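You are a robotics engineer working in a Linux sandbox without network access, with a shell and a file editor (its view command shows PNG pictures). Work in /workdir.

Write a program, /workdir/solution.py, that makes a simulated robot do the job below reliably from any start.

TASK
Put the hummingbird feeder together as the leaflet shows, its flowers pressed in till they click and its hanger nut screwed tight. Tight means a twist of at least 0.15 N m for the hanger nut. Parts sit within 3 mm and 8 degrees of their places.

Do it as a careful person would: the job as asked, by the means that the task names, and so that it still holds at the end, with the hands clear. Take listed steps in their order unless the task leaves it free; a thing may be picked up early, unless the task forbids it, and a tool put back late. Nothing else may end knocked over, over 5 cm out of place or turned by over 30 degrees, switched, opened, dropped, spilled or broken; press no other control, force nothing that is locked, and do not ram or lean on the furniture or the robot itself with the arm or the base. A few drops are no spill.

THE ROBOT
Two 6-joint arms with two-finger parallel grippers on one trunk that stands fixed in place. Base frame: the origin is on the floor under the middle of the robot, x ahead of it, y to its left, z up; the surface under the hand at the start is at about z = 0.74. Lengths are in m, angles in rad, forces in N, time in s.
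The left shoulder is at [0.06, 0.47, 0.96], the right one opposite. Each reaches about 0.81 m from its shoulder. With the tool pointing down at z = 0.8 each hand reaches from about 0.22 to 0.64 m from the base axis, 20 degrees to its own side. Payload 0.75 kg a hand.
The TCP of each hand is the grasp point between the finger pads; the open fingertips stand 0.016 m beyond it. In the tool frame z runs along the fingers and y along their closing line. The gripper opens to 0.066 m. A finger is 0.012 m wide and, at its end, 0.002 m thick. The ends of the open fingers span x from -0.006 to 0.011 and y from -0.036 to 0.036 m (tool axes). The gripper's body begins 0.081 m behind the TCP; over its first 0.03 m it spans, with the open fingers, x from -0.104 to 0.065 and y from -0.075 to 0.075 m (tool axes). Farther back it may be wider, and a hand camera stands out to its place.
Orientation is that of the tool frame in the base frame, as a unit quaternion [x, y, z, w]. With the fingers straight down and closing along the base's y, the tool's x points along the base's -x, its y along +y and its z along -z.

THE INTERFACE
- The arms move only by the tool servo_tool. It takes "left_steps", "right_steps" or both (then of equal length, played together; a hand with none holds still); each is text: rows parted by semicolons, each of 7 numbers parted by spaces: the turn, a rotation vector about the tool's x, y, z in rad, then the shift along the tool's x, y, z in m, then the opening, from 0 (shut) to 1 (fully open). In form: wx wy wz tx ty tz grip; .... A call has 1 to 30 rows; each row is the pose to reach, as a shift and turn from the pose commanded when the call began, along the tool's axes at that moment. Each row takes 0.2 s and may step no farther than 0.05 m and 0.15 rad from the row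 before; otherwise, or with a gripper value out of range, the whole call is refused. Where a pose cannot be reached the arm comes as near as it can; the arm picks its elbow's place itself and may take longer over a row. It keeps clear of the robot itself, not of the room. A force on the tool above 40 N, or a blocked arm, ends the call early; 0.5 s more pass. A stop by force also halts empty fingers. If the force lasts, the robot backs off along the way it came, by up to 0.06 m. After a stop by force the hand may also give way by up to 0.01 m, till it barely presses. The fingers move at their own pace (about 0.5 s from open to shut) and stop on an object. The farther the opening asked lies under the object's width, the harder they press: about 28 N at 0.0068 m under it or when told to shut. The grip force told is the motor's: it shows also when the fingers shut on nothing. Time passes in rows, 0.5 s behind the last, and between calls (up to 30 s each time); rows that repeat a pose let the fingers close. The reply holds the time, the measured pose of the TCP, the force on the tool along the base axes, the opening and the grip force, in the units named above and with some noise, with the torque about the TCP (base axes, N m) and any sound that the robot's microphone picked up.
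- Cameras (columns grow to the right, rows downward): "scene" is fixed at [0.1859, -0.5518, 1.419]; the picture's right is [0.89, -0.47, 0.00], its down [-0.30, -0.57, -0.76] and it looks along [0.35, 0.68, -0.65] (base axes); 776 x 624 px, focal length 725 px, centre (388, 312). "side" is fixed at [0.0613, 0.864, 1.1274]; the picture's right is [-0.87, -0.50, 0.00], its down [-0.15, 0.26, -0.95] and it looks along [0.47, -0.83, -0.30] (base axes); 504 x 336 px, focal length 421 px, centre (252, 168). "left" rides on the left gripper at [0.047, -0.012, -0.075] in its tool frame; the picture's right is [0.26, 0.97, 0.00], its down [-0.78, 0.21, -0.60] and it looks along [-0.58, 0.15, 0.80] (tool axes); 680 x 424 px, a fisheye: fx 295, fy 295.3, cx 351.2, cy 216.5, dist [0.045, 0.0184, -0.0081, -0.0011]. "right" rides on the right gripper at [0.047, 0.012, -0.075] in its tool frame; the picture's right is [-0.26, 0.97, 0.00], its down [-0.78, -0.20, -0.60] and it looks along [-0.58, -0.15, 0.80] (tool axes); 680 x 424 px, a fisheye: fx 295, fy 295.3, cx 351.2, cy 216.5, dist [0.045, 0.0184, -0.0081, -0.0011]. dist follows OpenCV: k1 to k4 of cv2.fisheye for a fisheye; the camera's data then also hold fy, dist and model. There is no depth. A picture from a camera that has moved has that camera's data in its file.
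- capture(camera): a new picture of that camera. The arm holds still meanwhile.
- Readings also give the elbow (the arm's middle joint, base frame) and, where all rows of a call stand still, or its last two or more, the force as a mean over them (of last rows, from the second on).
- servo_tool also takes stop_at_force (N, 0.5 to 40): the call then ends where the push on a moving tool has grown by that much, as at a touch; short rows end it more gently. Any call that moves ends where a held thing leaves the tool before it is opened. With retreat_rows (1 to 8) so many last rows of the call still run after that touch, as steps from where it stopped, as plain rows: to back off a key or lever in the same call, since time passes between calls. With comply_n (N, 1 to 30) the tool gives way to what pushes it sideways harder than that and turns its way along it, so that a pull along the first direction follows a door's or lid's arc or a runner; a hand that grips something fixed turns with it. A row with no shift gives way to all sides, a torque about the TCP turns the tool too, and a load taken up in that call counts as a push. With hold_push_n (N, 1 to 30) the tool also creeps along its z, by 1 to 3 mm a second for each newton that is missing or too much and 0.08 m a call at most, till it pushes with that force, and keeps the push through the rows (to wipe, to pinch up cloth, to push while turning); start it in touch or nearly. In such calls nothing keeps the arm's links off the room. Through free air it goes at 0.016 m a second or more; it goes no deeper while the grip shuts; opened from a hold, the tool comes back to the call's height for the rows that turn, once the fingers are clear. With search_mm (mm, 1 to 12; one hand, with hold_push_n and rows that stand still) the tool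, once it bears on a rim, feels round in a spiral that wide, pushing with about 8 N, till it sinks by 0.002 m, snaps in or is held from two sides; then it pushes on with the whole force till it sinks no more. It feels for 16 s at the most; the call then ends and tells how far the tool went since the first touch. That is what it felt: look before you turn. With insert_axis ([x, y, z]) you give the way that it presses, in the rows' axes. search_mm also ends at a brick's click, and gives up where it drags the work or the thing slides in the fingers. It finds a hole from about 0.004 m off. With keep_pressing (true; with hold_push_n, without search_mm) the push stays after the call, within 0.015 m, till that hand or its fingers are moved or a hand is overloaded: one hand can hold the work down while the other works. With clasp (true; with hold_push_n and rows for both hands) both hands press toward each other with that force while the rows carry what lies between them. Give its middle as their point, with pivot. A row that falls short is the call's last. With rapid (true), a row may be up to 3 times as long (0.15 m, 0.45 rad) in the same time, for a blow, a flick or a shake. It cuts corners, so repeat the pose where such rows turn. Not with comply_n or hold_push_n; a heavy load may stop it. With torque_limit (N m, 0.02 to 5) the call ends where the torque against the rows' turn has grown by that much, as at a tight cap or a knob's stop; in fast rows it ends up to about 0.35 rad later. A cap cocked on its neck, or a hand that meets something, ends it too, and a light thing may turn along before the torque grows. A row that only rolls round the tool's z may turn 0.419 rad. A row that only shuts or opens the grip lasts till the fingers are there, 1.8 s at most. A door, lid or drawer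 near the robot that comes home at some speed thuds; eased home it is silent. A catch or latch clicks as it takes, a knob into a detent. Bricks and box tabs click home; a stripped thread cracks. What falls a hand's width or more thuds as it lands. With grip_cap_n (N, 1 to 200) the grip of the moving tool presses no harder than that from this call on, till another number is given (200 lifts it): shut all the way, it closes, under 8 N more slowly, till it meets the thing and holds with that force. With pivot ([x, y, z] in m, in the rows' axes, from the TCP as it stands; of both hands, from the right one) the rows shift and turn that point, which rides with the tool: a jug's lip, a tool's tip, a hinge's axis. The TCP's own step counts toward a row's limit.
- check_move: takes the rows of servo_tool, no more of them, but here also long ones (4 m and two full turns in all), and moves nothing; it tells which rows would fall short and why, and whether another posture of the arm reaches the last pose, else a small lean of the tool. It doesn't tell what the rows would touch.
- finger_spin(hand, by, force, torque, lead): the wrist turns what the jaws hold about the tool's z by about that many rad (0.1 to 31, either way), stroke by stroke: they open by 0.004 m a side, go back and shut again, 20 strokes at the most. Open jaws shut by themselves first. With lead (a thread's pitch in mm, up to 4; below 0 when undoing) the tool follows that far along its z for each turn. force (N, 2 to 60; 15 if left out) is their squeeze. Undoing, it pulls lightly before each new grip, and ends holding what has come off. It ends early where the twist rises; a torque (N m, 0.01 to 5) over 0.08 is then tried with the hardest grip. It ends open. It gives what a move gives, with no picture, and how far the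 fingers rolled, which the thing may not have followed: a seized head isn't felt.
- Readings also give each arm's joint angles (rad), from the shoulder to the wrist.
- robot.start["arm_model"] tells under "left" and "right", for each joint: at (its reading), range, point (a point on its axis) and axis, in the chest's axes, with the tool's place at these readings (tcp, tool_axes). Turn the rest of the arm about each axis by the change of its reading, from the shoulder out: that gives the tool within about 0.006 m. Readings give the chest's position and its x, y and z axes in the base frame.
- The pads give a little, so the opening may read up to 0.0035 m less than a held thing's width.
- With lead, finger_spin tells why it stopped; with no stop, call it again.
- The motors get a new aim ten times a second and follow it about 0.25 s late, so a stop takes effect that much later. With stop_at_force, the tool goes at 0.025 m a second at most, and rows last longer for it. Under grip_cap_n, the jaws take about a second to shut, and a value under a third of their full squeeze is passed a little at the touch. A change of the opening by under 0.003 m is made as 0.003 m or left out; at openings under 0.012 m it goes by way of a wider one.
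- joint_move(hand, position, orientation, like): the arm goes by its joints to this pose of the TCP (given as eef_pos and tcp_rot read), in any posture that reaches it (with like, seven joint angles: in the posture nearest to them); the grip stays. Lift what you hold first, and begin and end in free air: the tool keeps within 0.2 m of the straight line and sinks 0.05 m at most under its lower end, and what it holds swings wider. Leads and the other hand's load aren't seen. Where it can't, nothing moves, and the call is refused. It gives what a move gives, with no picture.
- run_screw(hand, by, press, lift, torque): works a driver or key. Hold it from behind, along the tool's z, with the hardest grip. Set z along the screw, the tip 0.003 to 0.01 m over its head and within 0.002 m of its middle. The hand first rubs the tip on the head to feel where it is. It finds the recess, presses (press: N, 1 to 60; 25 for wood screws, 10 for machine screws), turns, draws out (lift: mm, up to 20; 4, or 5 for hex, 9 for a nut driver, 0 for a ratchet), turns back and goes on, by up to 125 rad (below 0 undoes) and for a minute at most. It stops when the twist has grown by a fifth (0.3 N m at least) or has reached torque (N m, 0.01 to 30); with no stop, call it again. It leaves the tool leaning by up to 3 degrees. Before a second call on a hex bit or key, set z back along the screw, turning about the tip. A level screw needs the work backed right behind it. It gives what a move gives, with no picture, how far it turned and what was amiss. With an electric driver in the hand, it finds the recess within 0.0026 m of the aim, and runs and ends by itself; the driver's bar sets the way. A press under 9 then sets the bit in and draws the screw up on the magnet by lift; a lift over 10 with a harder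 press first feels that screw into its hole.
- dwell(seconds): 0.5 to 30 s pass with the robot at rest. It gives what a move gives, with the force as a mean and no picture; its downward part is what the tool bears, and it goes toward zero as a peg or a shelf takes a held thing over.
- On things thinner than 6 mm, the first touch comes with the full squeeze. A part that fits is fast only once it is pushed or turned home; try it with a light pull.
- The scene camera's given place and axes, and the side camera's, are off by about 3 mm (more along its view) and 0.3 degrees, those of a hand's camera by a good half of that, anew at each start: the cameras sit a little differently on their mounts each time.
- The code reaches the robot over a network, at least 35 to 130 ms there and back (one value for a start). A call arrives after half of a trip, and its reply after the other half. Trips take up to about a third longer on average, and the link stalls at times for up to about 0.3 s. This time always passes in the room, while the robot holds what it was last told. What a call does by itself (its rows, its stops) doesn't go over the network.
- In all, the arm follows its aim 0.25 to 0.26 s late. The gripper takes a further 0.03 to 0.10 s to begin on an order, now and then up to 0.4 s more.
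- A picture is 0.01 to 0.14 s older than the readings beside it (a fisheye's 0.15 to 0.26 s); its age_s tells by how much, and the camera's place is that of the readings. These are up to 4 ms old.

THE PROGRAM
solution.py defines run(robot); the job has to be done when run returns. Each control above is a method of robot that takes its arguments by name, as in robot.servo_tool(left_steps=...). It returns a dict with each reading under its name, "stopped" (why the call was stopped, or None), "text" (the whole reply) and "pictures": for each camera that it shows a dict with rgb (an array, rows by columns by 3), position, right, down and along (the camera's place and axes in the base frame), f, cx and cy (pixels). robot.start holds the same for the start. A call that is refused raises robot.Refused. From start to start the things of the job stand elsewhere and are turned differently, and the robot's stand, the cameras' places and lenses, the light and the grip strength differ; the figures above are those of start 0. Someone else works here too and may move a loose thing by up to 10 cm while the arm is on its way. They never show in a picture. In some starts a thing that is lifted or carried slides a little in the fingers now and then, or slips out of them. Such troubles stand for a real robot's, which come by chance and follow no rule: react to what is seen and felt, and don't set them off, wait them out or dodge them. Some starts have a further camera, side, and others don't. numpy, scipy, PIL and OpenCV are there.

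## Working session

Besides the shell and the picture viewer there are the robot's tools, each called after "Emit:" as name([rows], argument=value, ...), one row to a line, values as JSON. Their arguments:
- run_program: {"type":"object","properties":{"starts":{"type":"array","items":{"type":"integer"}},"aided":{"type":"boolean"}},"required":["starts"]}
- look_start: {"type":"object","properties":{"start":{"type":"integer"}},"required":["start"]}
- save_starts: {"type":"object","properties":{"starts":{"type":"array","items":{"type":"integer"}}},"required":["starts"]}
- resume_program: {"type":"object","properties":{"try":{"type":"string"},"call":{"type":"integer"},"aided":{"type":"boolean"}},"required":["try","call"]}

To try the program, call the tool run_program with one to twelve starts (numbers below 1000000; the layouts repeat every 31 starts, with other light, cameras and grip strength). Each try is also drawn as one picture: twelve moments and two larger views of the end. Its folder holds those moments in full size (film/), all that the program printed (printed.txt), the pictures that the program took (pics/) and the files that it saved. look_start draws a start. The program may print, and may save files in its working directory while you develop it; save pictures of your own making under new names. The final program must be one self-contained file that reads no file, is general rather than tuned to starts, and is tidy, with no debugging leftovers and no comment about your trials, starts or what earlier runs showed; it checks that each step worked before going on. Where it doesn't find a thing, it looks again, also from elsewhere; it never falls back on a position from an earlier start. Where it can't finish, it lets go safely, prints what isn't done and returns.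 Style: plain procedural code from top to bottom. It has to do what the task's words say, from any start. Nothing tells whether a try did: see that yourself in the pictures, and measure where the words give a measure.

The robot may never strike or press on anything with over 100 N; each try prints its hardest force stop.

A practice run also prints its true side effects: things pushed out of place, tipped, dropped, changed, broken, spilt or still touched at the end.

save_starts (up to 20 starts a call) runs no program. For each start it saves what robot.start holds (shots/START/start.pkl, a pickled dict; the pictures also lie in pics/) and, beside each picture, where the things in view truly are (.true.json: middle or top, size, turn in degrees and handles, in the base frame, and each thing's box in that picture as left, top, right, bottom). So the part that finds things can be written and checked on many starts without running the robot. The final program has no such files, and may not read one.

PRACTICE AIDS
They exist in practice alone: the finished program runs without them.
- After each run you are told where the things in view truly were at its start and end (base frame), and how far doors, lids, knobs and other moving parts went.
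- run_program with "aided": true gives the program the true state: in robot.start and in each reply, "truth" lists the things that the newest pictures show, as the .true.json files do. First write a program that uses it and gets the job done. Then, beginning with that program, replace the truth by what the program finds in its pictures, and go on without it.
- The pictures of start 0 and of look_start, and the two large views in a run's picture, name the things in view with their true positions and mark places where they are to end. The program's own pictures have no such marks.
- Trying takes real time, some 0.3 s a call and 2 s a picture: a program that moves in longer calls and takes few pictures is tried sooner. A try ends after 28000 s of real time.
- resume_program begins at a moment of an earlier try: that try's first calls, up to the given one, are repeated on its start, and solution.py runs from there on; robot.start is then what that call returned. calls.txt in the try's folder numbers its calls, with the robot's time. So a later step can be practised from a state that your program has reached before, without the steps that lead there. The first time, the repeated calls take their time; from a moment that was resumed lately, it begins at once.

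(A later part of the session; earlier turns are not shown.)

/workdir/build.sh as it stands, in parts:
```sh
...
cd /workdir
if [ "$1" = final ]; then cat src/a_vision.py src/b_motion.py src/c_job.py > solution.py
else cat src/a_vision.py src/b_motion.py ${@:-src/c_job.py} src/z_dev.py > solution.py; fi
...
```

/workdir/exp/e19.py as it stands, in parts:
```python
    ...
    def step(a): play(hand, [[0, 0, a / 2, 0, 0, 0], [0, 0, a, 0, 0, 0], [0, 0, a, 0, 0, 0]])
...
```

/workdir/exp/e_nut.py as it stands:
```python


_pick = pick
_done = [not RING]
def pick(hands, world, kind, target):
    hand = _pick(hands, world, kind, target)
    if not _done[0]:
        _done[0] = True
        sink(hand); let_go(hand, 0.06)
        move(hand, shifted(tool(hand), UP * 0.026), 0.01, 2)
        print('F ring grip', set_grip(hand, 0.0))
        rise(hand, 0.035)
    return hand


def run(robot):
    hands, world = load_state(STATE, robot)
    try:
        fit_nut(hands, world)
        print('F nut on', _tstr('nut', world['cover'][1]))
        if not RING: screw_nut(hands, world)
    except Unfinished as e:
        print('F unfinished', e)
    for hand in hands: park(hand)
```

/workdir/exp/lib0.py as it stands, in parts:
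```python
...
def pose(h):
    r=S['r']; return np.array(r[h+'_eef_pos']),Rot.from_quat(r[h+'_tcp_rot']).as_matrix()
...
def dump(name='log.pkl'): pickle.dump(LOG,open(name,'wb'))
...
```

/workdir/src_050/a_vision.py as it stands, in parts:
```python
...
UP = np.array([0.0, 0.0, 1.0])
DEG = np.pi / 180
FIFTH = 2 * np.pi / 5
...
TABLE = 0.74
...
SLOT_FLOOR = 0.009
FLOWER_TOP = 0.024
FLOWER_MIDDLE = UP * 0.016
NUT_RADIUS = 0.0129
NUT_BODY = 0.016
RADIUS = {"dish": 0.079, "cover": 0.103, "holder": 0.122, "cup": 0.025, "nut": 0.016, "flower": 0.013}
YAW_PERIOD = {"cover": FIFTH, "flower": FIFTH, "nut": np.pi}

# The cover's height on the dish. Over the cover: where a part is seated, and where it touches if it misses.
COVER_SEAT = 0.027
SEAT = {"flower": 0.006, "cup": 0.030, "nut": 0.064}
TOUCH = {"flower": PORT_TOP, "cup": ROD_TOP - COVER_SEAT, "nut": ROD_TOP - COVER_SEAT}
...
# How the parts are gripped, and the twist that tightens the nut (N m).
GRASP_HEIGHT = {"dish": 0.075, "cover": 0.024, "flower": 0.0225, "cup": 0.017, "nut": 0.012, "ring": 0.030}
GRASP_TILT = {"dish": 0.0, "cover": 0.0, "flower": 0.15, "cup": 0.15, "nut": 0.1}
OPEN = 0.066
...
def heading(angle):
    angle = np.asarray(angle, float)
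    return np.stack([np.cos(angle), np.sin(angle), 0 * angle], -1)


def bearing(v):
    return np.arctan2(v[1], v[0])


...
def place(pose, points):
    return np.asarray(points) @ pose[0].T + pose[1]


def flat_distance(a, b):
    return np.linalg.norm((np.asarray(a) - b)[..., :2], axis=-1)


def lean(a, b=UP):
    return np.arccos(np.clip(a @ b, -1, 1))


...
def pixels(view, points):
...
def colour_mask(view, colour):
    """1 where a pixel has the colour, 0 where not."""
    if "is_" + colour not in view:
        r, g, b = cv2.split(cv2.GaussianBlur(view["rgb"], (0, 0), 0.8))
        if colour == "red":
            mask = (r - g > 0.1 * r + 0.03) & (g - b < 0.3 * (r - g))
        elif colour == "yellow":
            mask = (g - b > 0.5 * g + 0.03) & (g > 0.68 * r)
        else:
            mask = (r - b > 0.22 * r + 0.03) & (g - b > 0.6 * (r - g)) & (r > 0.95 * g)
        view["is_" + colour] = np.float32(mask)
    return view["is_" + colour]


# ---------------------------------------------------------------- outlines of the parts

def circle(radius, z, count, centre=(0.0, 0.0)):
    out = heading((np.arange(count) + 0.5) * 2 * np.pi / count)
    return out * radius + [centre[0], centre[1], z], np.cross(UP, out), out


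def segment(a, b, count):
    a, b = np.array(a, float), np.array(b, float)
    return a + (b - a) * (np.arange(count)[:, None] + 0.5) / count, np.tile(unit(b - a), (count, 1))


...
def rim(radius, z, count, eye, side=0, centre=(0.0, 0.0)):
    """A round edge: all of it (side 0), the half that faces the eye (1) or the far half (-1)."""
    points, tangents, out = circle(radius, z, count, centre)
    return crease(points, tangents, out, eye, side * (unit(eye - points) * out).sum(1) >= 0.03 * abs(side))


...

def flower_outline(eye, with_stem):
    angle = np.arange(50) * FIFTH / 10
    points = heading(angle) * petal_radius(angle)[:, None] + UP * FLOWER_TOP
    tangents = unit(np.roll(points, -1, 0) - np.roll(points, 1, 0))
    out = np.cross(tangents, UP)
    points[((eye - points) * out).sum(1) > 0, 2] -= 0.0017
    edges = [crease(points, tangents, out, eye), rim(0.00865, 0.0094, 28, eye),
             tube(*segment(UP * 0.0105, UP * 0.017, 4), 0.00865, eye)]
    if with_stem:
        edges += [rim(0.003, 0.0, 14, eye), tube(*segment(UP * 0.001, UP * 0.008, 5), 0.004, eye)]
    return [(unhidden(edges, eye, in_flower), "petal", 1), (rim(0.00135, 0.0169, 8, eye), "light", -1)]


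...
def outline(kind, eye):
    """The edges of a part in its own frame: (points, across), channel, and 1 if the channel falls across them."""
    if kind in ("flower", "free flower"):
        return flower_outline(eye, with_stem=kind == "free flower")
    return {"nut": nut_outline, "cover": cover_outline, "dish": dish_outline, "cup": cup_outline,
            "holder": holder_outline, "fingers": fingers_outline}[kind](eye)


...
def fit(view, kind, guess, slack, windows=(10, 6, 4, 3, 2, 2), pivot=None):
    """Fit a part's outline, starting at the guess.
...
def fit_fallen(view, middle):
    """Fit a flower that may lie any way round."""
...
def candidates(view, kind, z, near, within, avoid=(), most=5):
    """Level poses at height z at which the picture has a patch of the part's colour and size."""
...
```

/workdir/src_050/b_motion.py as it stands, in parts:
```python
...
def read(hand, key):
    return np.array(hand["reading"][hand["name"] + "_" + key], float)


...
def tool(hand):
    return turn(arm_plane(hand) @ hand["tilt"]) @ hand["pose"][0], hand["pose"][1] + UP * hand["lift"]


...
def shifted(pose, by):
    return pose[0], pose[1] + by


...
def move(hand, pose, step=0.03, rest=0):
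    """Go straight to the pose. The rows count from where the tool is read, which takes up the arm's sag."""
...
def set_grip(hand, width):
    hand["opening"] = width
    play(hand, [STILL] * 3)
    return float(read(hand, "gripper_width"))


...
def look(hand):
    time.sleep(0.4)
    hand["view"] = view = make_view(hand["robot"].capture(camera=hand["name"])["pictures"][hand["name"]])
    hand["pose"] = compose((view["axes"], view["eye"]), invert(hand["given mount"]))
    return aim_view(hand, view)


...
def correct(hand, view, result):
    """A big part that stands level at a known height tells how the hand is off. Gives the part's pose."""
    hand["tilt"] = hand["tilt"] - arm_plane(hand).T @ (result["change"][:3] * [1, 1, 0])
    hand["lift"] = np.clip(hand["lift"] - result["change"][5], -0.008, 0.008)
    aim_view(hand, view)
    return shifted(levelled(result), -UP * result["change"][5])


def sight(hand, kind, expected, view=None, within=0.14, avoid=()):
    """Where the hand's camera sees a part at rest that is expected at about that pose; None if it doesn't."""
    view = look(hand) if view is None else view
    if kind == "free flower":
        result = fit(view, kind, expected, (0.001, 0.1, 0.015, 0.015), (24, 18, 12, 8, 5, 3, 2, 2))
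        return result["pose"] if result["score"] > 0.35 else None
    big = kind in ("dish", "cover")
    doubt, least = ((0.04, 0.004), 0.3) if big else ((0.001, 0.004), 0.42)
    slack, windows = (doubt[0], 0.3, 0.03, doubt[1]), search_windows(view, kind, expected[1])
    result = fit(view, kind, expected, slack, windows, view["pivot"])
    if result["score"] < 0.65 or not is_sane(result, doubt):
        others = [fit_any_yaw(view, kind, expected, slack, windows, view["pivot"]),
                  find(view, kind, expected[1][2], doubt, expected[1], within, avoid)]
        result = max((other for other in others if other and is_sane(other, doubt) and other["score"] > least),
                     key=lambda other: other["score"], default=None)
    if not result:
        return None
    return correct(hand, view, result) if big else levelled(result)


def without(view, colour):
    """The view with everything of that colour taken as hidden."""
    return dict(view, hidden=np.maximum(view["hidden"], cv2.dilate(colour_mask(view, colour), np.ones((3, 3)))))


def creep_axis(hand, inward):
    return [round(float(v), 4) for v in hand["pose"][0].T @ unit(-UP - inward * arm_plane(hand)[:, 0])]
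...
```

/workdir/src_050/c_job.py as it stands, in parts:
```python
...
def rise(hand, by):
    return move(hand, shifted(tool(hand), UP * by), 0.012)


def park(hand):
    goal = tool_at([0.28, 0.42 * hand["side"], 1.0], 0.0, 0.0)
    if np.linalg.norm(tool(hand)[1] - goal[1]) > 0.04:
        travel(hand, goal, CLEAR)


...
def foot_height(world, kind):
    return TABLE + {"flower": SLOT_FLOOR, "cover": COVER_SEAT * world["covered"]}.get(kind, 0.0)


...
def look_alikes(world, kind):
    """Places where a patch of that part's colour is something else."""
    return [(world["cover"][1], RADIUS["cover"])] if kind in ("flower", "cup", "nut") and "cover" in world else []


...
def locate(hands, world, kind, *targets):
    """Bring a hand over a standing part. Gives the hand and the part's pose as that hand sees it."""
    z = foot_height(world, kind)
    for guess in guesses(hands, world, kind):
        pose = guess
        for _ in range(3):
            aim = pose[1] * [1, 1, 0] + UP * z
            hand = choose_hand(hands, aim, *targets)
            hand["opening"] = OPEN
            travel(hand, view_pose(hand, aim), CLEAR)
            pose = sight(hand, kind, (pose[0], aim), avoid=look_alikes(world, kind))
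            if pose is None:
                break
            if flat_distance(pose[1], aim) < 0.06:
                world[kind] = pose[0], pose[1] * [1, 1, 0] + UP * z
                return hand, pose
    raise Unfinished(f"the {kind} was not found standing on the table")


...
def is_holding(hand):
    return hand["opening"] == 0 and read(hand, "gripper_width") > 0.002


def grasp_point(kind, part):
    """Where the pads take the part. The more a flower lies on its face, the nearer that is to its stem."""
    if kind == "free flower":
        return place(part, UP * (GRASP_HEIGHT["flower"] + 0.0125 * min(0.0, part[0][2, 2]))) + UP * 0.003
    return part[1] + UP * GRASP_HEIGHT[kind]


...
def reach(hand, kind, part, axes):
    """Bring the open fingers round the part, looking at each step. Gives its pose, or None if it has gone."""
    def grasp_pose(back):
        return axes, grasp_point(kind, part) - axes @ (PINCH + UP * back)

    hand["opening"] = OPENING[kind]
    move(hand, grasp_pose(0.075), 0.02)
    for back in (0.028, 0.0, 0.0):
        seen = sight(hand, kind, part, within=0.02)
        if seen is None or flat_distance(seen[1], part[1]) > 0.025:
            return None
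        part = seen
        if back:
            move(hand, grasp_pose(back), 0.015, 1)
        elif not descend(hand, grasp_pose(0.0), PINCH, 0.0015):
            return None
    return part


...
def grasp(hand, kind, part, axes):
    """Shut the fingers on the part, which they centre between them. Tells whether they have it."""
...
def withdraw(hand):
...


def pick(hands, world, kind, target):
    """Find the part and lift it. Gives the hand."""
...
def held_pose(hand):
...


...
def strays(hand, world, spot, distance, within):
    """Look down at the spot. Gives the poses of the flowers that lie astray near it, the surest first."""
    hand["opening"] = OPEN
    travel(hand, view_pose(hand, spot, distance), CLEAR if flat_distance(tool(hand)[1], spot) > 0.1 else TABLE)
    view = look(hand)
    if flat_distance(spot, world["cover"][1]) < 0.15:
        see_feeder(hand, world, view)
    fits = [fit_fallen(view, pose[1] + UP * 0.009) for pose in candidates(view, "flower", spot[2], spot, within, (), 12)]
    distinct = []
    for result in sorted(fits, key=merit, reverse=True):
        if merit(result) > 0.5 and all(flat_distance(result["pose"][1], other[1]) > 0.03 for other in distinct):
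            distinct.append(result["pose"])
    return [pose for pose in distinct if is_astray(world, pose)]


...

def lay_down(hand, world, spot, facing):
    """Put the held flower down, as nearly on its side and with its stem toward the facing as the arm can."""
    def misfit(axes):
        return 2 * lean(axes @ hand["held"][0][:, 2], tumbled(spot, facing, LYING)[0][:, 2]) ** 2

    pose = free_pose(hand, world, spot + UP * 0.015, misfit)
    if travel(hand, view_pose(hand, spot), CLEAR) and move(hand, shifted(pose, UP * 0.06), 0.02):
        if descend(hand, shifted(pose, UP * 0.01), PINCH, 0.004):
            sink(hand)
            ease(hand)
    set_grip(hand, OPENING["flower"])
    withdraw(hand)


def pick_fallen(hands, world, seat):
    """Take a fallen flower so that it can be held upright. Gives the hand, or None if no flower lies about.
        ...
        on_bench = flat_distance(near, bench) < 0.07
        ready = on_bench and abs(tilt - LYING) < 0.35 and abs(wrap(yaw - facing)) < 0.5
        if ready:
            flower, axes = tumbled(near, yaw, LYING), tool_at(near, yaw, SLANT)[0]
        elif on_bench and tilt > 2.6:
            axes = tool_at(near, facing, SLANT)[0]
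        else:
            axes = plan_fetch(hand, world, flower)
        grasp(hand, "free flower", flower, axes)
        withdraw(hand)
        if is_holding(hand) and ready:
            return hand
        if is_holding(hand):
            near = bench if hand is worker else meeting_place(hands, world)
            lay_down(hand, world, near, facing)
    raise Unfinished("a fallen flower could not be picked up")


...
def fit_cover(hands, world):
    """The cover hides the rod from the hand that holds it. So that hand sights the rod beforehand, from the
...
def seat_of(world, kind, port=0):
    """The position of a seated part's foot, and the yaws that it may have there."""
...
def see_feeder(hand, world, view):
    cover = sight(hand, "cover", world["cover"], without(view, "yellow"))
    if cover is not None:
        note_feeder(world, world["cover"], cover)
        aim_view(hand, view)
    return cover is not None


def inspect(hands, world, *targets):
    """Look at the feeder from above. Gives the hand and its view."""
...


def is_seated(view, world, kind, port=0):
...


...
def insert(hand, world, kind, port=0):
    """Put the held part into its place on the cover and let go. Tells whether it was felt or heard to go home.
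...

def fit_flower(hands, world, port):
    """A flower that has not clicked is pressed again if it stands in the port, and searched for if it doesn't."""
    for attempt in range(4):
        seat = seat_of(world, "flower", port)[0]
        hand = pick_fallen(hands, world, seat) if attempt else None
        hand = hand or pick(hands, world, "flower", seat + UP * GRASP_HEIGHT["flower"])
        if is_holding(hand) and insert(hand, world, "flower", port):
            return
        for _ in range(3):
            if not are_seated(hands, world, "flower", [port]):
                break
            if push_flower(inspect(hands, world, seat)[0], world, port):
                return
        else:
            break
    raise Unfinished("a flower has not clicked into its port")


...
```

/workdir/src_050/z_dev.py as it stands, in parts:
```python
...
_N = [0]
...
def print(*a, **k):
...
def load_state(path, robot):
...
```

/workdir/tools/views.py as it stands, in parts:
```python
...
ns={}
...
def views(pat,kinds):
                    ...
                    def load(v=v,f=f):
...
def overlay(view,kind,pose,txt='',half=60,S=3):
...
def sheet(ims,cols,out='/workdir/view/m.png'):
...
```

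View /workdir/view/m.png

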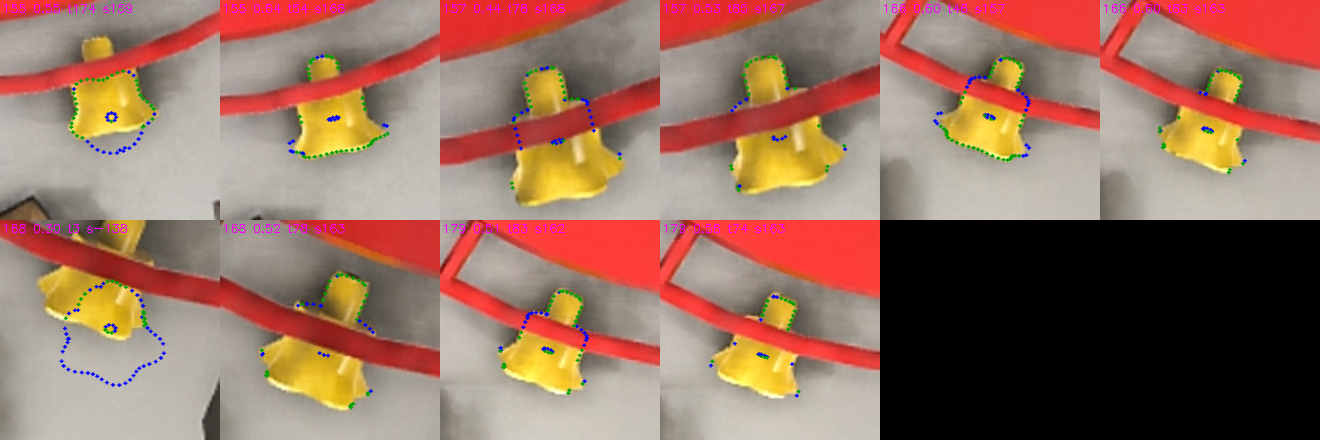

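```bash
cd /workdir && python3 - <<'EOF'
import re
def sub(path, old, new):
    s=open(path).read(); assert s.count(old)==1,(path,old,s.count(old)); open(path,'w').write(s.replace(old,new))
A,B,C='src/a_vision.py','src/b_motion.py','src/c_job.py'
sub(A,'''GRASP_HEIGHT = {"dish": 0.075, "cover": 0.024, "flower": 0.0225,''','''GRASP_HEIGHT = {"dish": 0.075, "cover": 0.024, "flower": 0.0245,''')
sub(A,'''FLOWER_TOP = 0.024
''','''FLOWER_TOP = 0.024
FLOWER_RIM = 0.0225
''')
sub(A,'''YAW_PERIOD = {"cover": FIFTH, "flower": FIFTH, "nut": np.pi}
''','''YAW_PERIOD = {"cover": FIFTH, "flower": FIFTH, "nut": np.pi}

# The share of its outline that a picture has to show for a part to be recognised.
LEAST = {"dish": 0.3, "cover": 0.3, "holder": 0.42, "cup": 0.42, "nut": 0.42, "flower": 0.42, "free flower": 0.25}
''')
sub(A,'''    return view["is_" + colour]
''','''    return view["is_" + colour]


def hiding(view, mask):
    return dict(view, hidden=np.maximum(view["hidden"], cv2.dilate(mask, np.ones((3, 3)))))


def without_flowers(view):
    return hiding(view, colour_mask(view, "yellow"))


def without_perch(view):
    return hiding(view, cv2.morphologyEx(colour_mask(view, "red"), cv2.MORPH_TOPHAT, np.ones((21, 21))))
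''')
sub(B,'''def without(view, colour):
    """The view with everything of that colour taken as hidden."""
    return dict(view, hidden=np.maximum(view["hidden"], cv2.dilate(colour_mask(view, colour), np.ones((3, 3)))))


''','')
sub(B,'''"""A big part that stands level at a known height''','''"""A part that stands level at a known height''')
sub(B,'''def sight(hand, kind, expected, view=None, within=0.14, avoid=()):''','''def sight(hand, kind, expected, view=None, within=0.14, avoid=(), least=None):''')
sub(B,'''    view = look(hand) if view is None else view
    if kind == "free flower":
        result = fit(view, kind, expected, (0.001, 0.1, 0.015, 0.015), (24, 18, 12, 8, 5, 3, 2, 2))
        return result["pose"] if result["score"] > 0.35 else None
    big = kind in ("dish", "cover")
    doubt, least = ((0.04, 0.004), 0.3) if big else ((0.001, 0.004), 0.42)
''','''    view, least = view or look(hand), least or LEAST[kind]
    if kind == "free flower":
        result = fit(without_perch(view), kind, expected, (0.001, 0.1, 0.015, 0.015), (24, 18, 12, 8, 5, 3, 2, 2))
        return result["pose"] if result["score"] > least else None
    tells_tilt = kind not in ("flower", "holder")
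    doubt = (0.04 if tells_tilt else 0.001, 0.004)
''')
sub(B,'''if big else levelled''','''if tells_tilt else levelled''')
sub(C,'''without(view, "yellow")''','''without_flowers(view)''')
sub(C,'''    """Bring a hand over a standing part. Gives the hand and the part's pose as that hand sees it."""
    z = foot_height(world, kind)
''','''    """Bring a hand over a standing part. Gives the hand and the part's pose as that hand sees it.

    A flower has to fit closely, since one that lies on its face has nearly the same outline.
    """
    z, least = foot_height(world, kind), 0.65 if kind == "flower" else None
''')
sub(C,'''avoid=look_alikes(world, kind))
            if pose is None:''','''avoid=look_alikes(world, kind), least=least)
            if pose is None:''')
sub(C,'''UP * (GRASP_HEIGHT["flower"] + 0.0125 * min''','''UP * (FLOWER_RIM + 0.0125 * min''')
sub(C,'''    """Bring the open fingers round the part, looking at each step. Gives its pose, or None if it has gone."""
''','''    """Bring the open fingers round the part, looking at each step. Gives its pose, or None if it has gone.

    The last look only refines the pose, since the fingers may then hide much of the part.
    """
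''')
sub(C,'''    for back in (0.028, 0.0, 0.0):
        seen = sight(hand, kind, part, within=0.02)
        if seen is None or flat_distance(seen[1], part[1]) > 0.025:
            return None
        part = seen
''','''    for back, is_last in ((0.028, False), (0.0, False), (0.0, True)):
        seen = sight(hand, kind, part, within=0.02)
        if seen is not None and flat_distance(seen[1], part[1]) < 0.025:
            part = seen
        elif not is_last:
            return None
''')
sub(C,'''    fits = [fit_fallen(view, pose[1] + UP * 0.009) for pose in candidates(view, "flower", spot[2], spot, within, (), 12)]
''','''    patches, view = candidates(view, "flower", spot[2], spot, within, (), 12), without_perch(view)
    fits = [fit_fallen(view, patch[1] + UP * 0.009) for patch in patches]
''')
sub(C,'''        grasp(hand, "free flower", flower, axes)
        withdraw(hand)
''','''        if grasp(hand, "free flower", flower, axes):
            draw_clear(hand, world)
        withdraw(hand)
''')
sub(C,'''def lay_down(hand, world, spot, facing):''','''def draw_clear(hand, world):
    """Draw the held flower out from under the perch, if it lies there."""
    middle = place(held_pose(hand), FLOWER_MIDDLE)
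    short = RADIUS["cover"] + 0.025 - flat_distance(middle, world["cover"][1])
    if short > 0 and middle[2] < TABLE + 0.022:
        move(hand, shifted(tool(hand), heading(bearing(middle - world["cover"][1])) * short + UP * 0.003), 0.008, 1)


def lay_down(hand, world, spot, facing):''')
sub(C,'''def fit_flower(hands, world, port):
    """A flower that has not clicked is pressed again if it stands in the port, and searched for if it doesn't."""
    for attempt in range(4):
        seat = seat_of(world, "flower", port)[0]
        hand = pick_fallen(hands, world, seat) if attempt else None
        hand = hand or pick(hands, world, "flower", seat + UP * GRASP_HEIGHT["flower"])
''','''def pick_flower(hands, world, seat, is_lost):
    """Take a flower from the holder. A fallen one is taken if one has just been lost or none stands there."""
    hand = pick_fallen(hands, world, seat) if is_lost else None
    try:
        return hand or pick(hands, world, "flower", seat + UP * GRASP_HEIGHT["flower"])
    except Unfinished:
        hand = pick_fallen(hands, world, seat)
        if hand is None:
            raise
        return hand


def fit_flower(hands, world, port):
    """A flower that has not clicked is pressed again if it stands in the port, and searched for if it doesn't."""
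    for attempt in range(4):
        seat = seat_of(world, "flower", port)[0]
        hand = pick_flower(hands, world, seat, is_lost=attempt > 0)
''')
EOF
cat > exp/e_rest.py <<'EOF'

def run(robot):
    hands, world = load_state(STATE, robot)
    left, right = hands
    for hand in hands:
        hand['opening'] = OPEN; set_grip(hand, OPEN); rise(hand, 0.03)
    try:
        inspect([left], world); park(left); view = inspect([right], world)[1]
        world['filled'] = [p for p in range(5) if is_seated(view, world, 'flower', p)]
        print('F filled', world['filled'])
        todo = [p for p in range(5) if p not in world['filled']][:COUNT]
        for port in todo:
            if LOST and port == todo[0]:
                hand = pick_flower(hands, world, seat_of(world, 'flower', port)[0], True)
                print('F insert', is_holding(hand) and insert(hand, world, 'flower', port))
            else:
                fit_flower(hands, world, port)
            world['filled'].append(port); print('F#%d done port' % _N[0], port)
    except Unfinished as e:
        print('F unfinished', e)
    for hand in hands: park(hand)
EOF
cat > exp/state.py <<'EOF'
STATE = '/workdir/runs/050_start125/fit_cover.pkl'
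COUNT, LOST = 5, False
EOF
./build.sh src/c_job.py exp/state.py exp/e_rest.py; sed -n 228,240p runs/050_start125/calls.txt | cut -c1-100
```

```text
1652 solution.py
228 337.6 s servo_tool
229 338.6 s servo_tool
230 341.2 s servo_tool
231 343.4 s servo_tool
232 345.2 s servo_tool
233 346.1 s servo_tool
234 347.9 s servo_tool
235 348.9 s servo_tool
236 352.1 s servo_tool
237 354.9 s servo_tool
238 355.4 s capture
239 357.6 s servo_tool
240 358.1 s capture
```

Emit:
resume_program(try="050_start125", call=234, aided=true)

```text
start 125: the program ran to its end; ended at 1006 s after 305 calls; force stops 0; side effects: none; picture: runs/052_start125/film.png
truly, at the start (base frame, m): feeder dish middle [0.468, 0.126, 0.789], turned -110.0 degrees; feeder cover middle [0.567, 0.369, 0.755], turned -90.0 degrees; ant moat cup middle [0.635, -0.069, 0.754], turned -54.0 degrees; flower port middle [0.334, -0.092, 0.761], turned -63.0 degrees; flower port middle [0.355, -0.134, 0.761], turned -63.0 degrees; flower port middle [0.376, -0.176, 0.761], turned -63.0 degrees; flower port middle [0.397, -0.218, 0.761], turned -63.0 degrees; flower port middle [0.418, -0.26, 0.761], turned -63.0 degrees; hanger nut middle [0.596, -0.224, 0.766], turned -60.0 degrees; flower holder middle [0.376, -0.176, 0.749], turned -63.0 degrees
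truly, at the end (base frame, m): feeder dish middle [0.317, 0.077, 0.789], turned -120.0 degrees; feeder cover middle [0.317, 0.078, 0.782], turned -135.0 degrees; ant moat cup middle [0.635, -0.069, 0.754], turned -54.0 degrees; flower port middle [0.342, 0.126, 0.784], turned 9.0 degrees; flower port middle [0.371, 0.069, 0.784], turned 11.0 degrees; flower port middle [0.279, 0.116, 0.784], turned 82.0 degrees; flower port middle [0.326, 0.024, 0.784], turned 81.0 degrees; flower port middle [0.269, 0.053, 0.784], turned 9.0 degrees; hanger nut middle [0.596, -0.224, 0.766], turned -60.0 degrees; flower holder middle [0.373, -0.175, 0.749], turned -62.0 degrees
F filled [0, 1, 2]
F#65 found right [ 395.2 -217.9  779.6] tilt 152 stem -106 true [ 398. -220.  755.] tilt155
F#76 grasp True w16.4 yaw 67 tilt -0 F[-1.5 -1.1  1.5] true [ 400. -220.  757.] tilt156
F#90 laid yaw 90 tilt 45 true [461.  -8. 731.] tilt76
F#96 found left [459.1  -8.7 751.5] tilt 77 stem -104 true [461.  -8. 731.] tilt76
F#108 grasp True w21.8 yaw -89 tilt 25 F[-6.2  8.3  3.6] true [461.  -9. 733.] tilt75
F#122 laid yaw -74 tilt 25 true [463. 436. 732.] tilt77
F#126 found left [461.5 435.  752.8] tilt 75 stem -89 true [463. 436. 732.] tilt77
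F#135 grasp True w22.6 yaw -89 tilt 50 F[-2.  -0.4  2.4] true [463. 437. 731.] tilt76
F#154 done port 3
F#209 found right [ 399.7 -191.4  770.2] tilt 71 stem -70 true [ 400. -193.  750.] tilt76
F#222 grasp True w22.6 yaw 111 tilt -0 F[-4.  -4.2  2.7] true [ 401. -193.  751.] tilt75
F#236 laid yaw 80 tilt 19 true [442.  -3. 729.] tilt77
F#242 found left [441.5  -2.9 750.9] tilt 79 stem -100 true [442.  -3. 729.] tilt77
F#251 grasp True w22.6 yaw -100 tilt 15 F[ 0.3 -0.6  0.3] true [440.  -3. 730.] tilt77
F#265 laid yaw -85 tilt 15 true [460. 431. 729.] tilt77
F#269 found left [458.7 429.2 752.5] tilt 75 stem -89 true [460. 431. 729.] tilt77
F#279 grasp True w22.6 yaw -89 tilt 50 F[-3.9 -1.5  2.8] true [461. 431. 730.] tilt77
F#302 done port 4
END rel 60 dish -120
```

```bash
cd /workdir && cat > exp/state.py <<'EOF'
STATE = '/workdir/runs/050_start153/fit_cover.pkl'
COUNT, LOST = 2, True
EOF
./build.sh src/c_job.py exp/state.py exp/e_rest.py
```

```text
1652 solution.py
```

Emit:
resume_program(try="050_start153", call=121, aided=true)

```text
start 153: the program ran to its end; ended at 487 s after 186 calls; force stops 0; side effects: hb flower is still touched; picture: runs/053_start153/film.png
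truly, at the start (base frame, m): feeder dish middle [0.454, 0.103, 0.789], turned -89.0 degrees; feeder cover middle [0.458, 0.369, 0.755], turned -78.0 degrees; ant moat cup middle [0.613, -0.058, 0.754], turned -111.0 degrees; flower port middle [0.483, -0.086, 0.761], turned -90.0 degrees; flower port middle [0.483, -0.133, 0.761], turned -90.0 degrees; flower port middle [0.483, -0.18, 0.761], turned -90.0 degrees; flower port middle [0.483, -0.227, 0.761], turned -90.0 degrees; flower port middle [0.483, -0.274, 0.761], turned -90.0 degrees; hanger nut middle [0.602, -0.212, 0.766], turned -118.0 degrees; flower holder middle [0.483, -0.18, 0.749], turned -90.0 degrees
truly, at the end (base frame, m): feeder dish middle [0.329, -0.004, 0.789], turned -102.0 degrees; feeder cover middle [0.33, -0.004, 0.782], turned -125.0 degrees; ant moat cup middle [0.613, -0.058, 0.754], turned -111.0 degrees; flower port middle [0.286, -0.431, 0.996], turned -89.0 degrees; flower port middle [0.482, -0.133, 0.761], turned -90.0 degrees; flower port middle [0.483, -0.18, 0.761], turned -90.0 degrees; flower port middle [0.483, -0.227, 0.761], turned -90.0 degrees; flower port middle [0.483, -0.274, 0.761], turned -90.0 degrees; hanger nut middle [0.602, -0.212, 0.766], turned -118.0 degrees; flower holder middle [0.483, -0.18, 0.749], turned -90.0 degrees
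F filled []
F#22 found right [427.1 -16.6 754.7] tilt 74 stem 165 true [432. -21. 733.] tilt76
F#35 grasp True w23.2 yaw -10 tilt 10 F[2.  1.5 0.9] true [432. -21. 737.] tilt76
F#50 laid yaw -86 tilt 11 true [ 459. -432.  734.] tilt76
F#54 found right [ 457.9 -432.6  752.4] tilt 75 stem 92 true [ 459. -432.  734.] tilt76
F#65 grasp True w22.8 yaw 92 tilt 50 F[ 6.6 -3.3  1.2] true [ 460. -432.  734.] tilt76
F unfinished the flower would not go into its place
END rel -16 dish -102
```

```bash
cd /workdir && cat > exp/state.py <<'EOF'
STATE = '/workdir/runs/050_start152/fit_on_rodcup.pkl'
RING = False
EOF
./build.sh src/c_job.py exp/state.py exp/e_nut.py
```

```text
1655 solution.py
```

Emit:
resume_program(try="050_start152", call=360, aided=true)

```text
start 152: the program ran to its end; ended at 889 s after 266 calls; force stops 0; side effects: none; picture: runs/054_start152/film.png
truly, at the start (base frame, m): feeder dish middle [0.53, 0.129, 0.789], turned -106.0 degrees; feeder cover middle [0.469, 0.378, 0.755], turned -105.0 degrees; ant moat cup middle [0.585, -0.079, 0.754], turned -111.0 degrees; flower port middle [0.45, -0.027, 0.761], turned -110.0 degrees; flower port middle [0.433, -0.071, 0.761], turned -110.0 degrees; flower port middle [0.417, -0.116, 0.761], turned -110.0 degrees; flower port middle [0.401, -0.16, 0.761], turned -110.0 degrees; flower port middle [0.384, -0.204, 0.761], turned -110.0 degrees; hanger nut middle [0.625, -0.163, 0.766], turned -95.0 degrees; flower holder middle [0.417, -0.116, 0.749], turned -110.0 degrees
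truly, at the end (base frame, m): feeder dish middle [0.306, 0.005, 0.789], turned -123.0 degrees; feeder cover middle [0.306, 0.005, 0.782], turned -151.0 degrees; ant moat cup middle [0.306, 0.005, 0.811], turned -135.0 degrees; flower port middle [0.343, 0.045, 0.784], turned -78.0 degrees; flower port middle [0.28, 0.052, 0.784], turned -79.0 degrees; flower port middle [0.355, -0.017, 0.784], turned -152.0 degrees; flower port middle [0.253, -0.005, 0.784], turned -79.0 degrees; flower port middle [0.3, -0.048, 0.784], turned -7.0 degrees; hanger nut middle [0.306, 0.005, 0.852], turned -152.0 degrees; flower holder middle [0.413, -0.121, 0.749], turned -111.0 degrees
F nut on true [319. -16. 831.] tilt0
PROBE start rel -18 dish -118
PROBE  0.16/-17/-117 0.33/-18/-117 0.37/-20/-117 0.40/-22/-117 0.38/-24/-117 0.40/-25/-118 0.42/-26/-119 0.50/-27/-119 0.49/-29/-120
END rel -29 dish -123
```

```bash
cd /workdir && sed -n 1,200p runs/053_start153/dev.txt | cut -c1-190 | tail -48; grep " nut \[" runs/054_start152/dev.txt | cut -c1-130
```

```text
#9 locate cover right [316.6  14.7 767. ] sc 0.91 true [323.   6. 767.] tilt0 lift -0.5 tilt [-1.5  2.8]
   seated? flower 0 False 0.17 0.18
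   seated? flower 1 False 0.17 0.18 0.21
   seated? flower 2 False 0.17 0.18 0.21 0.11
   seated? flower 3 False 0.17 0.18 0.21 0.11 0.19
   seated? flower 4 False 0.17 0.18 0.21 0.11 0.19 0.17
F filled []
#12 locate nut right [ 601.  -208.8  740. ] sc 0.91 true [ 602. -212.  740.] tilt0 lift -3.1 tilt [-2.1  2.5]
#15 locate holder right [ 481.9 -175.5  739.9] sc 0.79 true [ 483. -180.  740.] tilt0 lift -3.1 tilt [-2.1  2.5]
F#22 found right [427.1 -16.6 754.7] tilt 74 stem 165 true [432. -21. 733.] tilt76
#34  reach free flower tilt 10 [2.3 0.5 9.9] sc 0.33
F#35 grasp True w23.2 yaw -10 tilt 10 F[2.  1.5 0.9] true [432. -21. 737.] tilt76
F#50 laid yaw -86 tilt 11 true [ 459. -432.  734.] tilt76
F#54 found right [ 457.9 -432.6  752.4] tilt 75 stem 92 true [ 459. -432.  734.] tilt76
#64  reach free flower tilt 50 [ 1.2 -1.2  9.6] sc 0.63
F#65 grasp True w22.8 yaw 92 tilt 50 F[ 6.6 -3.3  1.2] true [ 460. -432.  734.] tilt76
#69  refit flower w22.0 True d[-2.1 -0.4 -0.7] rot[  6.3  -0.  -12.8] sc 0.66 / cover 0.74
#71  refit flower w22.0 True d[-2.  -0.3 -1. ] rot[  6.3  -0.  -12.8] sc 0.71 / cover 0.63
#71  hover est [-3.   2.6 30.5] tilt 1.5 true [-5.5  2.4 27. ] tilt 13 ERR flower [2.4 0.2 3.5]
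#77  lowered flower False end [0.6 0.2 8.1]
#82  refit flower w22.0 True d[-2.  -0.3 -1. ] rot[  6.1  -0.  -12.5] sc 0.71 / cover 0.65
#82  hover est [ 3.7  0.5 34.6] tilt 0.2 true [ 0.2  0.9 31. ] tilt 12 ERR flower [ 3.5 -0.4  3.6]
#88  lowered flower False end [2.2 0.7 7.9]
#93  refit flower w22.0 True d[-2.  -0.4 -1. ] rot[  6.1  -0.  -12.4] sc 0.69 / cover 0.63
#93  hover est [ 2.3  4.  33. ] tilt 0.1 true [-1.   4.1 29. ] tilt 13 ERR flower [ 3.2 -0.1  4. ]
#106  lowered flower False end [0.4 1.  8.4]
#111  refit flower w22.0 True d[-2.  -0.4 -1. ] rot[  6.   -0.  -12.2] sc 0.66 / cover 0.64
#111  hover est [ 3.7  0.8 32. ] tilt 0.1 true [-1.7  2.  29. ] tilt 13 ERR flower [ 5.4 -1.2  3. ]
#121  lowered flower False end [ 2.8 -0.1  8. ]
#126  refit flower w22.0 True d[-2.  -0.4 -1. ] rot[  5.9  -0.  -12. ] sc 0.67 / cover 0.65
#126  hover est [ 2.4 -1.5 34.1] tilt 0.1 true [-2.3  1.6 31. ] tilt 13 ERR flower [ 4.7 -3.1  3.1]
#132  lowered flower False end [0.3 0.6 8.3]
#137  refit flower w22.0 True d[-2.  -0.4 -1. ] rot[  5.9  -0.  -12. ] sc 0.67 / cover 0.65
#137  hover est [ 1.4  5.7 35.9] tilt 0.6 true [-1.5  3.7 32. ] tilt 13 ERR flower [2.9 1.9 3.9]
#143  lowered flower False end [0.5 0.2 8.3]
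#148  refit flower w22.0 True d[-2.  -0.3 -1. ] rot[  5.8  -0.  -11.9] sc 0.67 / cover 0.62
#148  hover est [-1.5  1.2 33.8] tilt 0.3 true [-2.3  1.6 30. ] tilt 14 ERR flower [ 0.7 -0.4  3.8]
#154  lowered flower False end [-0.4  0.7  7.8]
#159  refit flower w22.0 True d[-2.  -0.3 -1. ] rot[  5.7  -0.  -11.7] sc 0.66 / cover 0.65
#159  hover est [ 0.4  1.6 33.6] tilt 0.4 true [-2.3  1.6 30. ] tilt 14 ERR flower [ 2.7 -0.1  3.6]
#164  lowered flower False end [1.3 0.7 7.8]
   [165 servo_tool] the right tool went since the first touch: [0.0116, -0.0107, -0.0076] | stopped in row 5 (right hand): it sank and bears again, or is held from two sides; the commanded p
#171  refit flower w21.7 True d[-2.  -0.3 -0.9] rot[  5.5  -0.  -11.2] sc 0.61 / cover 0.67
#171  hover est [ 5.1  8.9 34.5] tilt 0.3 true [ 2.2  8.1 31. ] tilt 18 ERR flower [2.9 0.9 3.5]
#178  lowered flower False end [0.4 0.1 6.9]
   [179 servo_tool] the right tool went since the first touch: [0.0075, -0.0099, -0.0028]
F unfinished the flower would not go into its place
END rel -16 dish -102
#20  hover est [ 5.1  2.1 30.9] tilt 0.8 true [ 3.   3.3 30. ] tilt 0 ERR nut [ 2.1 -1.2  0.9]
#42  nut [324.1 -12.1 830.4] yaw 46/64.0 sc 0.72 true [319. -16. 831.] tilt0 rel 5 dish -121
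#62  nut [323.9 -10.9 830.2] yaw 31/29.0 sc 0.70 true [319. -15. 831.] tilt0 rel 151 dish -122
#76  nut [323.1  -9.6 830.2] yaw 29/26.0 sc 0.73 true [318. -14. 830.] tilt0 rel -32 dish -122
#90  nut [323.1  -9.8 829.4] yaw 29/26.0 sc 0.73 true [318. -14. 830.] tilt0 rel 148 dish -122
#105  nut [322.7  -7.9 828.7] yaw 30/27.0 sc 0.73 true [318. -12. 829.] tilt0 rel -31 dish -122
#125  nut [322.4  -7.5 828.5] yaw 30/27.0 sc 0.71 true [317. -12. 829.] tilt0 rel 148 dish -121
#139  nut [321.6  -7.3 827.9] yaw 28/25.0 sc 0.67 true [317. -12. 828.] tilt0 rel -34 dish -121
#155  nut [321.5  -6.9 827.5] yaw 32/29.0 sc 0.77 true [316. -11. 828.] tilt0 rel 150 dish -121
#170  nut [321.7  -7.3 826.9] yaw 28/26.0 sc 0.71 true [317. -12. 827.] tilt0 rel -33 dish -121
#189  nut [321.8  -7.3 826.6] yaw 31/28.0 sc 0.71 true [317. -12. 827.] tilt0 rel 149 dish -121
#205  nut [322.   -7.6 826. ] yaw 28/26.0 sc 0.80 true [317. -12. 826.] tilt0 rel -33 dish -121
#221  nut [322.2  -8.5 825.7] yaw 29/26.0 sc 0.72 true [317. -13. 826.] tilt0 rel 147 dish -121
#244  nut [299.9  12.2 825.4] yaw 53/44.0 sc 0.71 true [304.   1. 825.] tilt0 rel -18 dish -118
```

```bash
cd /workdir && python3 - <<'EOF'
import pickle,numpy as np
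from scipy.spatial.transform import Rotation as R
np.set_printoptions(precision=1,suppress=True,linewidth=200)
L=pickle.load(open('runs/053_start153/log.pkl','rb'))
for i in range(62,73):
    k,a,e=L[i]; T=e.get('truth') or []
    if 'right_eef_pos' in e: p=np.array(e['right_eef_pos']); M=R.from_quat(e['right_tcp_rot']).as_matrix()
    f=sorted([t for t in T if t['name']=='flower port'],key=lambda t:np.linalg.norm(np.array(t['centre'])-p))[0]
    print(i,k,p*1e3,'z',M[:,2]*100,'rel',(np.array(f['centre'])-p)@M*1e3,f['tilt'],f['yaw'],e.get('right_gripper_width'))
L=pickle.load(open('runs/054_start152/log.pkl','rb'))
for i in range(221,242):
    k,a,e=L[i]; T=e.get('truth') or []
    if k=='capture': continue
    h='left' if 'left_steps' in a else 'right'
    f=[t for t in T if t['name']=='feeder dish']
    print(i,h,np.array(e[h+'_eef_pos'])*1e3,np.array(e[h+'_contact_force']),e[h+'_torque'][2],f and (f[0]['centre'],f[0]['yaw']),{x:v for x,v in a.items() if 'steps' not in x and x!='insert_axis'},(e['stopped'] or '')[:60])
EOF
python3 tools/ov.py 053 view/a.png 3 1.6 200,60,520,340 64 69 71
```

```text
Traceback (most recent call last):
  File "<stdin>", line 8, in <module>
  File "<stdin>", line 8, in <lambda>
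NameError: name 'p' is not defined. Did you mean: 'np'?
```

View /workdir/view/a.png

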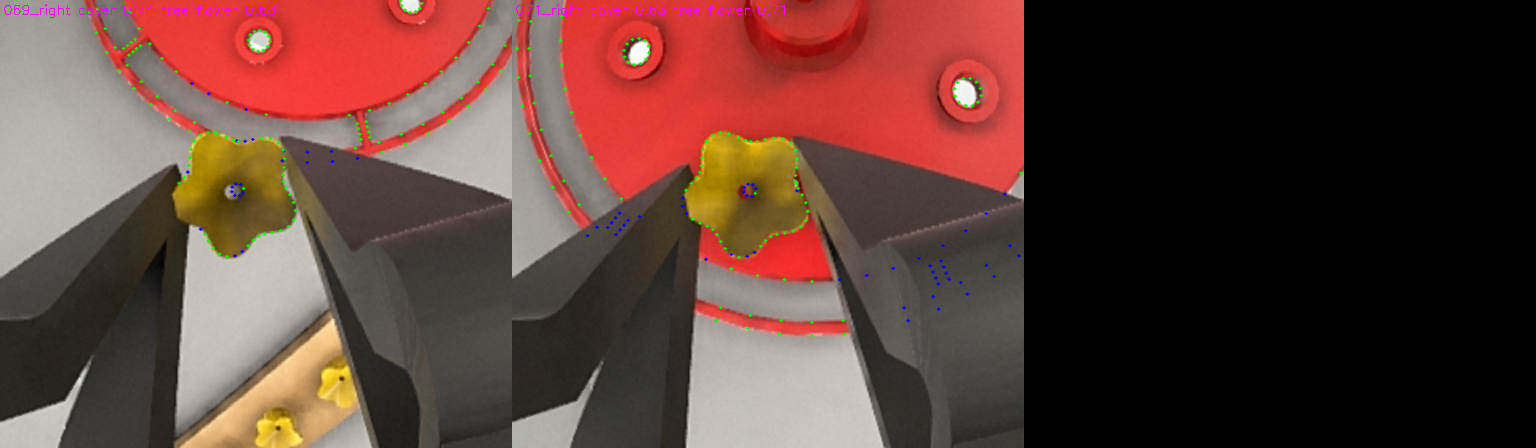

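```bash
cd /workdir && cat > tools/heldset.py <<'EOF'
import sys; sys.path.insert(0,'/workdir/tools')
from views import *
S=[]
for pat in ('035','040','044','046','052','053'):
  for run,n,h,f,load,L in views(pat,('free flower',)):
    P=f['pose']; d=np.linalg.norm(P[1]-f['cam'][1]); T=L[n][2].get('truth') or L[n-1][2].get('truth')
    if not T or d>0.115 or f['score']<.4 or not 0.79<P[1][2]<0.83 or P[1][1]<-0.08: continue
    t=min([t for t in T if t['name']=='flower port'],key=lambda t:np.linalg.norm(np.array(t['centre'])-P[1]))
    c=[t for t in T if t['name']=='feeder cover']
    v=load(); m=pixels(v,P[1]+P[0][:,2]*.02).astype(int)
    x0,y0=max(m[0]-90,0),max(m[1]-90,0)
    w={k:(x[y0:y0+180,x0:x0+180].copy() if isinstance(x,np.ndarray) and x.ndim>=2 and x.shape[0]>100 else x) for k,x in v.items()}
    w['centre']=v['centre']-[x0,y0]
    S.append((pat+run[-3:],n,w,P,t['tilt'],f['score']))
pickle.dump(S,open('/tmp/held.pkl','wb')); print(len(S)); print(np.bincount([s[4] for s in S]))
sheet([overlay(s[2],'free flower',s[3],'%s %d t%d'%(s[0],s[1],s[4]),55,2) for s in sorted(S,key=lambda s:-s[4])[:60:3][:18]],6)
EOF
python3 tools/heldset.py
```

```text
64
[ 3 10 17 12 11  4  1  1  0  1  0  0  0  0  2  0  0  0  0  0  0  0  0  0  0  0  0  0  0  0  0  0  0  0  0  0  0  0  0  0  0  0  0  0  0  0  0  0  0  0  0  0  0  0  0  0  0  0  0  0  0  0  0  0  0  0
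  0  0  0  0  0  0  0  0  0  0  0  0  0  0  0  0  0  0  0  0  0  0  0  0  0  0  0  0  0  0  0  0  0  0  0  0  0  0  0  0  0  0  0  0  0  0  0  0  0  0  0  0  0  0  0  0  0  0  0  0  0  0  0  0  0  0
  0  0  0  0  0  0  0  0  0  2]
```

View /workdir/view/m.png

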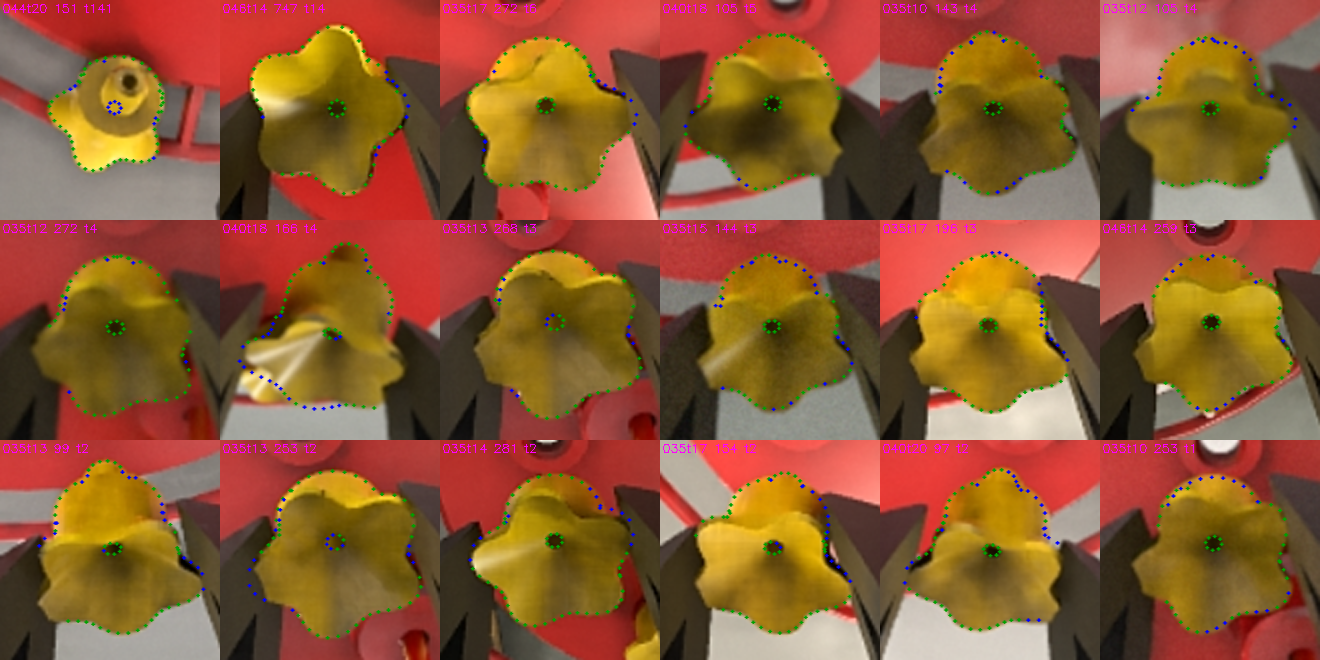

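```bash
cd /workdir && sed -i 's/d>0.115/d>0.135/; s/ or P\[1\]\[1\]<-0.08/ or P[1][1]<-0.09/' tools/heldset.py && sed -i "s/    c=\[t for t in T if t\['name'\]=='feeder cover'\]/    if t['tilt']>40: continue/" tools/heldset.py && python3 tools/heldset.py && cat > /tmp/t5.py <<'EOF'
import sys; sys.path.insert(0,'/workdir/tools')
from views import *
S=pickle.load(open('/tmp/held.pkl','rb'))
base=ns['flower_outline']
def variant(ch,n):
    def f(eye,with_stem):
        e=base(eye,with_stem); return [e[0],(rim(0.00135,0.0169,n,eye),ch,-1)]
    return f
T=np.array([s[4] for s in S],float)
def report(name,E,sc):
    E=np.array(E); big=T>7
    print('%-28s rms %.1f bias %.1f corr(small) %.2f | big: %s | sc %.2f'%(name,np.sqrt(((E-T)[~big]**2).mean()),(E-T)[~big].mean(),np.corrcoef(E[~big],T[~big])[0,1],' '.join('%.0f/%.0f'%x for x in zip(E[big][::2],T[big][::2])),np.mean(sc)))
report('logged',[lean(s[3][0][:,2])/DEG for s in S],[s[5] for s in S])
for ch,n in (('light',8),('petal',8),('petal',20)):
  ns['flower_outline']=variant(ch,n)
  for sl in ((0.03,0.1,0.002,0.002),(0.12,0.1,0.003,0.003)):
    R=[fit(s[2],'free flower',s[3],sl,(10,6,4,3,2,2),place(s[3],UP*.0225)) for s in S]
    report('%s %d %s'%(ch,n,sl[0]),[lean(r['pose'][0][:,2])/DEG for r in R],[r['score'] for r in R])
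EOF
python3 /tmp/t5.py
```

```text
98
[ 3 14 26 13 14  4  2  2  0  3  0  0  7  5  4  0  0  0  1]
logged                       rms 2.7 bias -1.3 corr(small) 0.17 | big: 8/9 1/12 0/12 0/12 0/9 15/14 0/12 0/13 1/13 0/14 | sc 0.68
light 8 0.03                 rms 2.3 bias -0.4 corr(small) 0.19 | big: 8/9 1/12 0/12 0/12 2/9 16/14 0/12 0/13 1/13 1/14 | sc 0.72
light 8 0.12                 rms 2.0 bias 0.3 corr(small) 0.42 | big: 8/9 13/12 9/12 11/12 11/9 16/14 7/12 6/13 7/13 7/14 | sc 0.73
petal 8 0.03                 rms 2.3 bias -0.4 corr(small) 0.19 | big: 8/9 1/12 1/12 0/12 2/9 16/14 1/12 1/13 0/13 0/14 | sc 0.70
petal 8 0.12                 rms 2.0 bias 0.3 corr(small) 0.48 | big: 8/9 11/12 9/12 14/12 12/9 16/14 12/12 13/13 13/13 14/14 | sc 0.72
petal 20 0.03                rms 1.9 bias -0.3 corr(small) 0.35 | big: 8/9 1/12 1/12 1/12 4/9 16/14 2/12 1/13 1/13 1/14 | sc 0.69
petal 20 0.12                rms 2.0 bias 0.3 corr(small) 0.49 | big: 8/9 13/12 13/12 14/12 11/9 16/14 12/12 13/13 13/13 14/14 | sc 0.72
```

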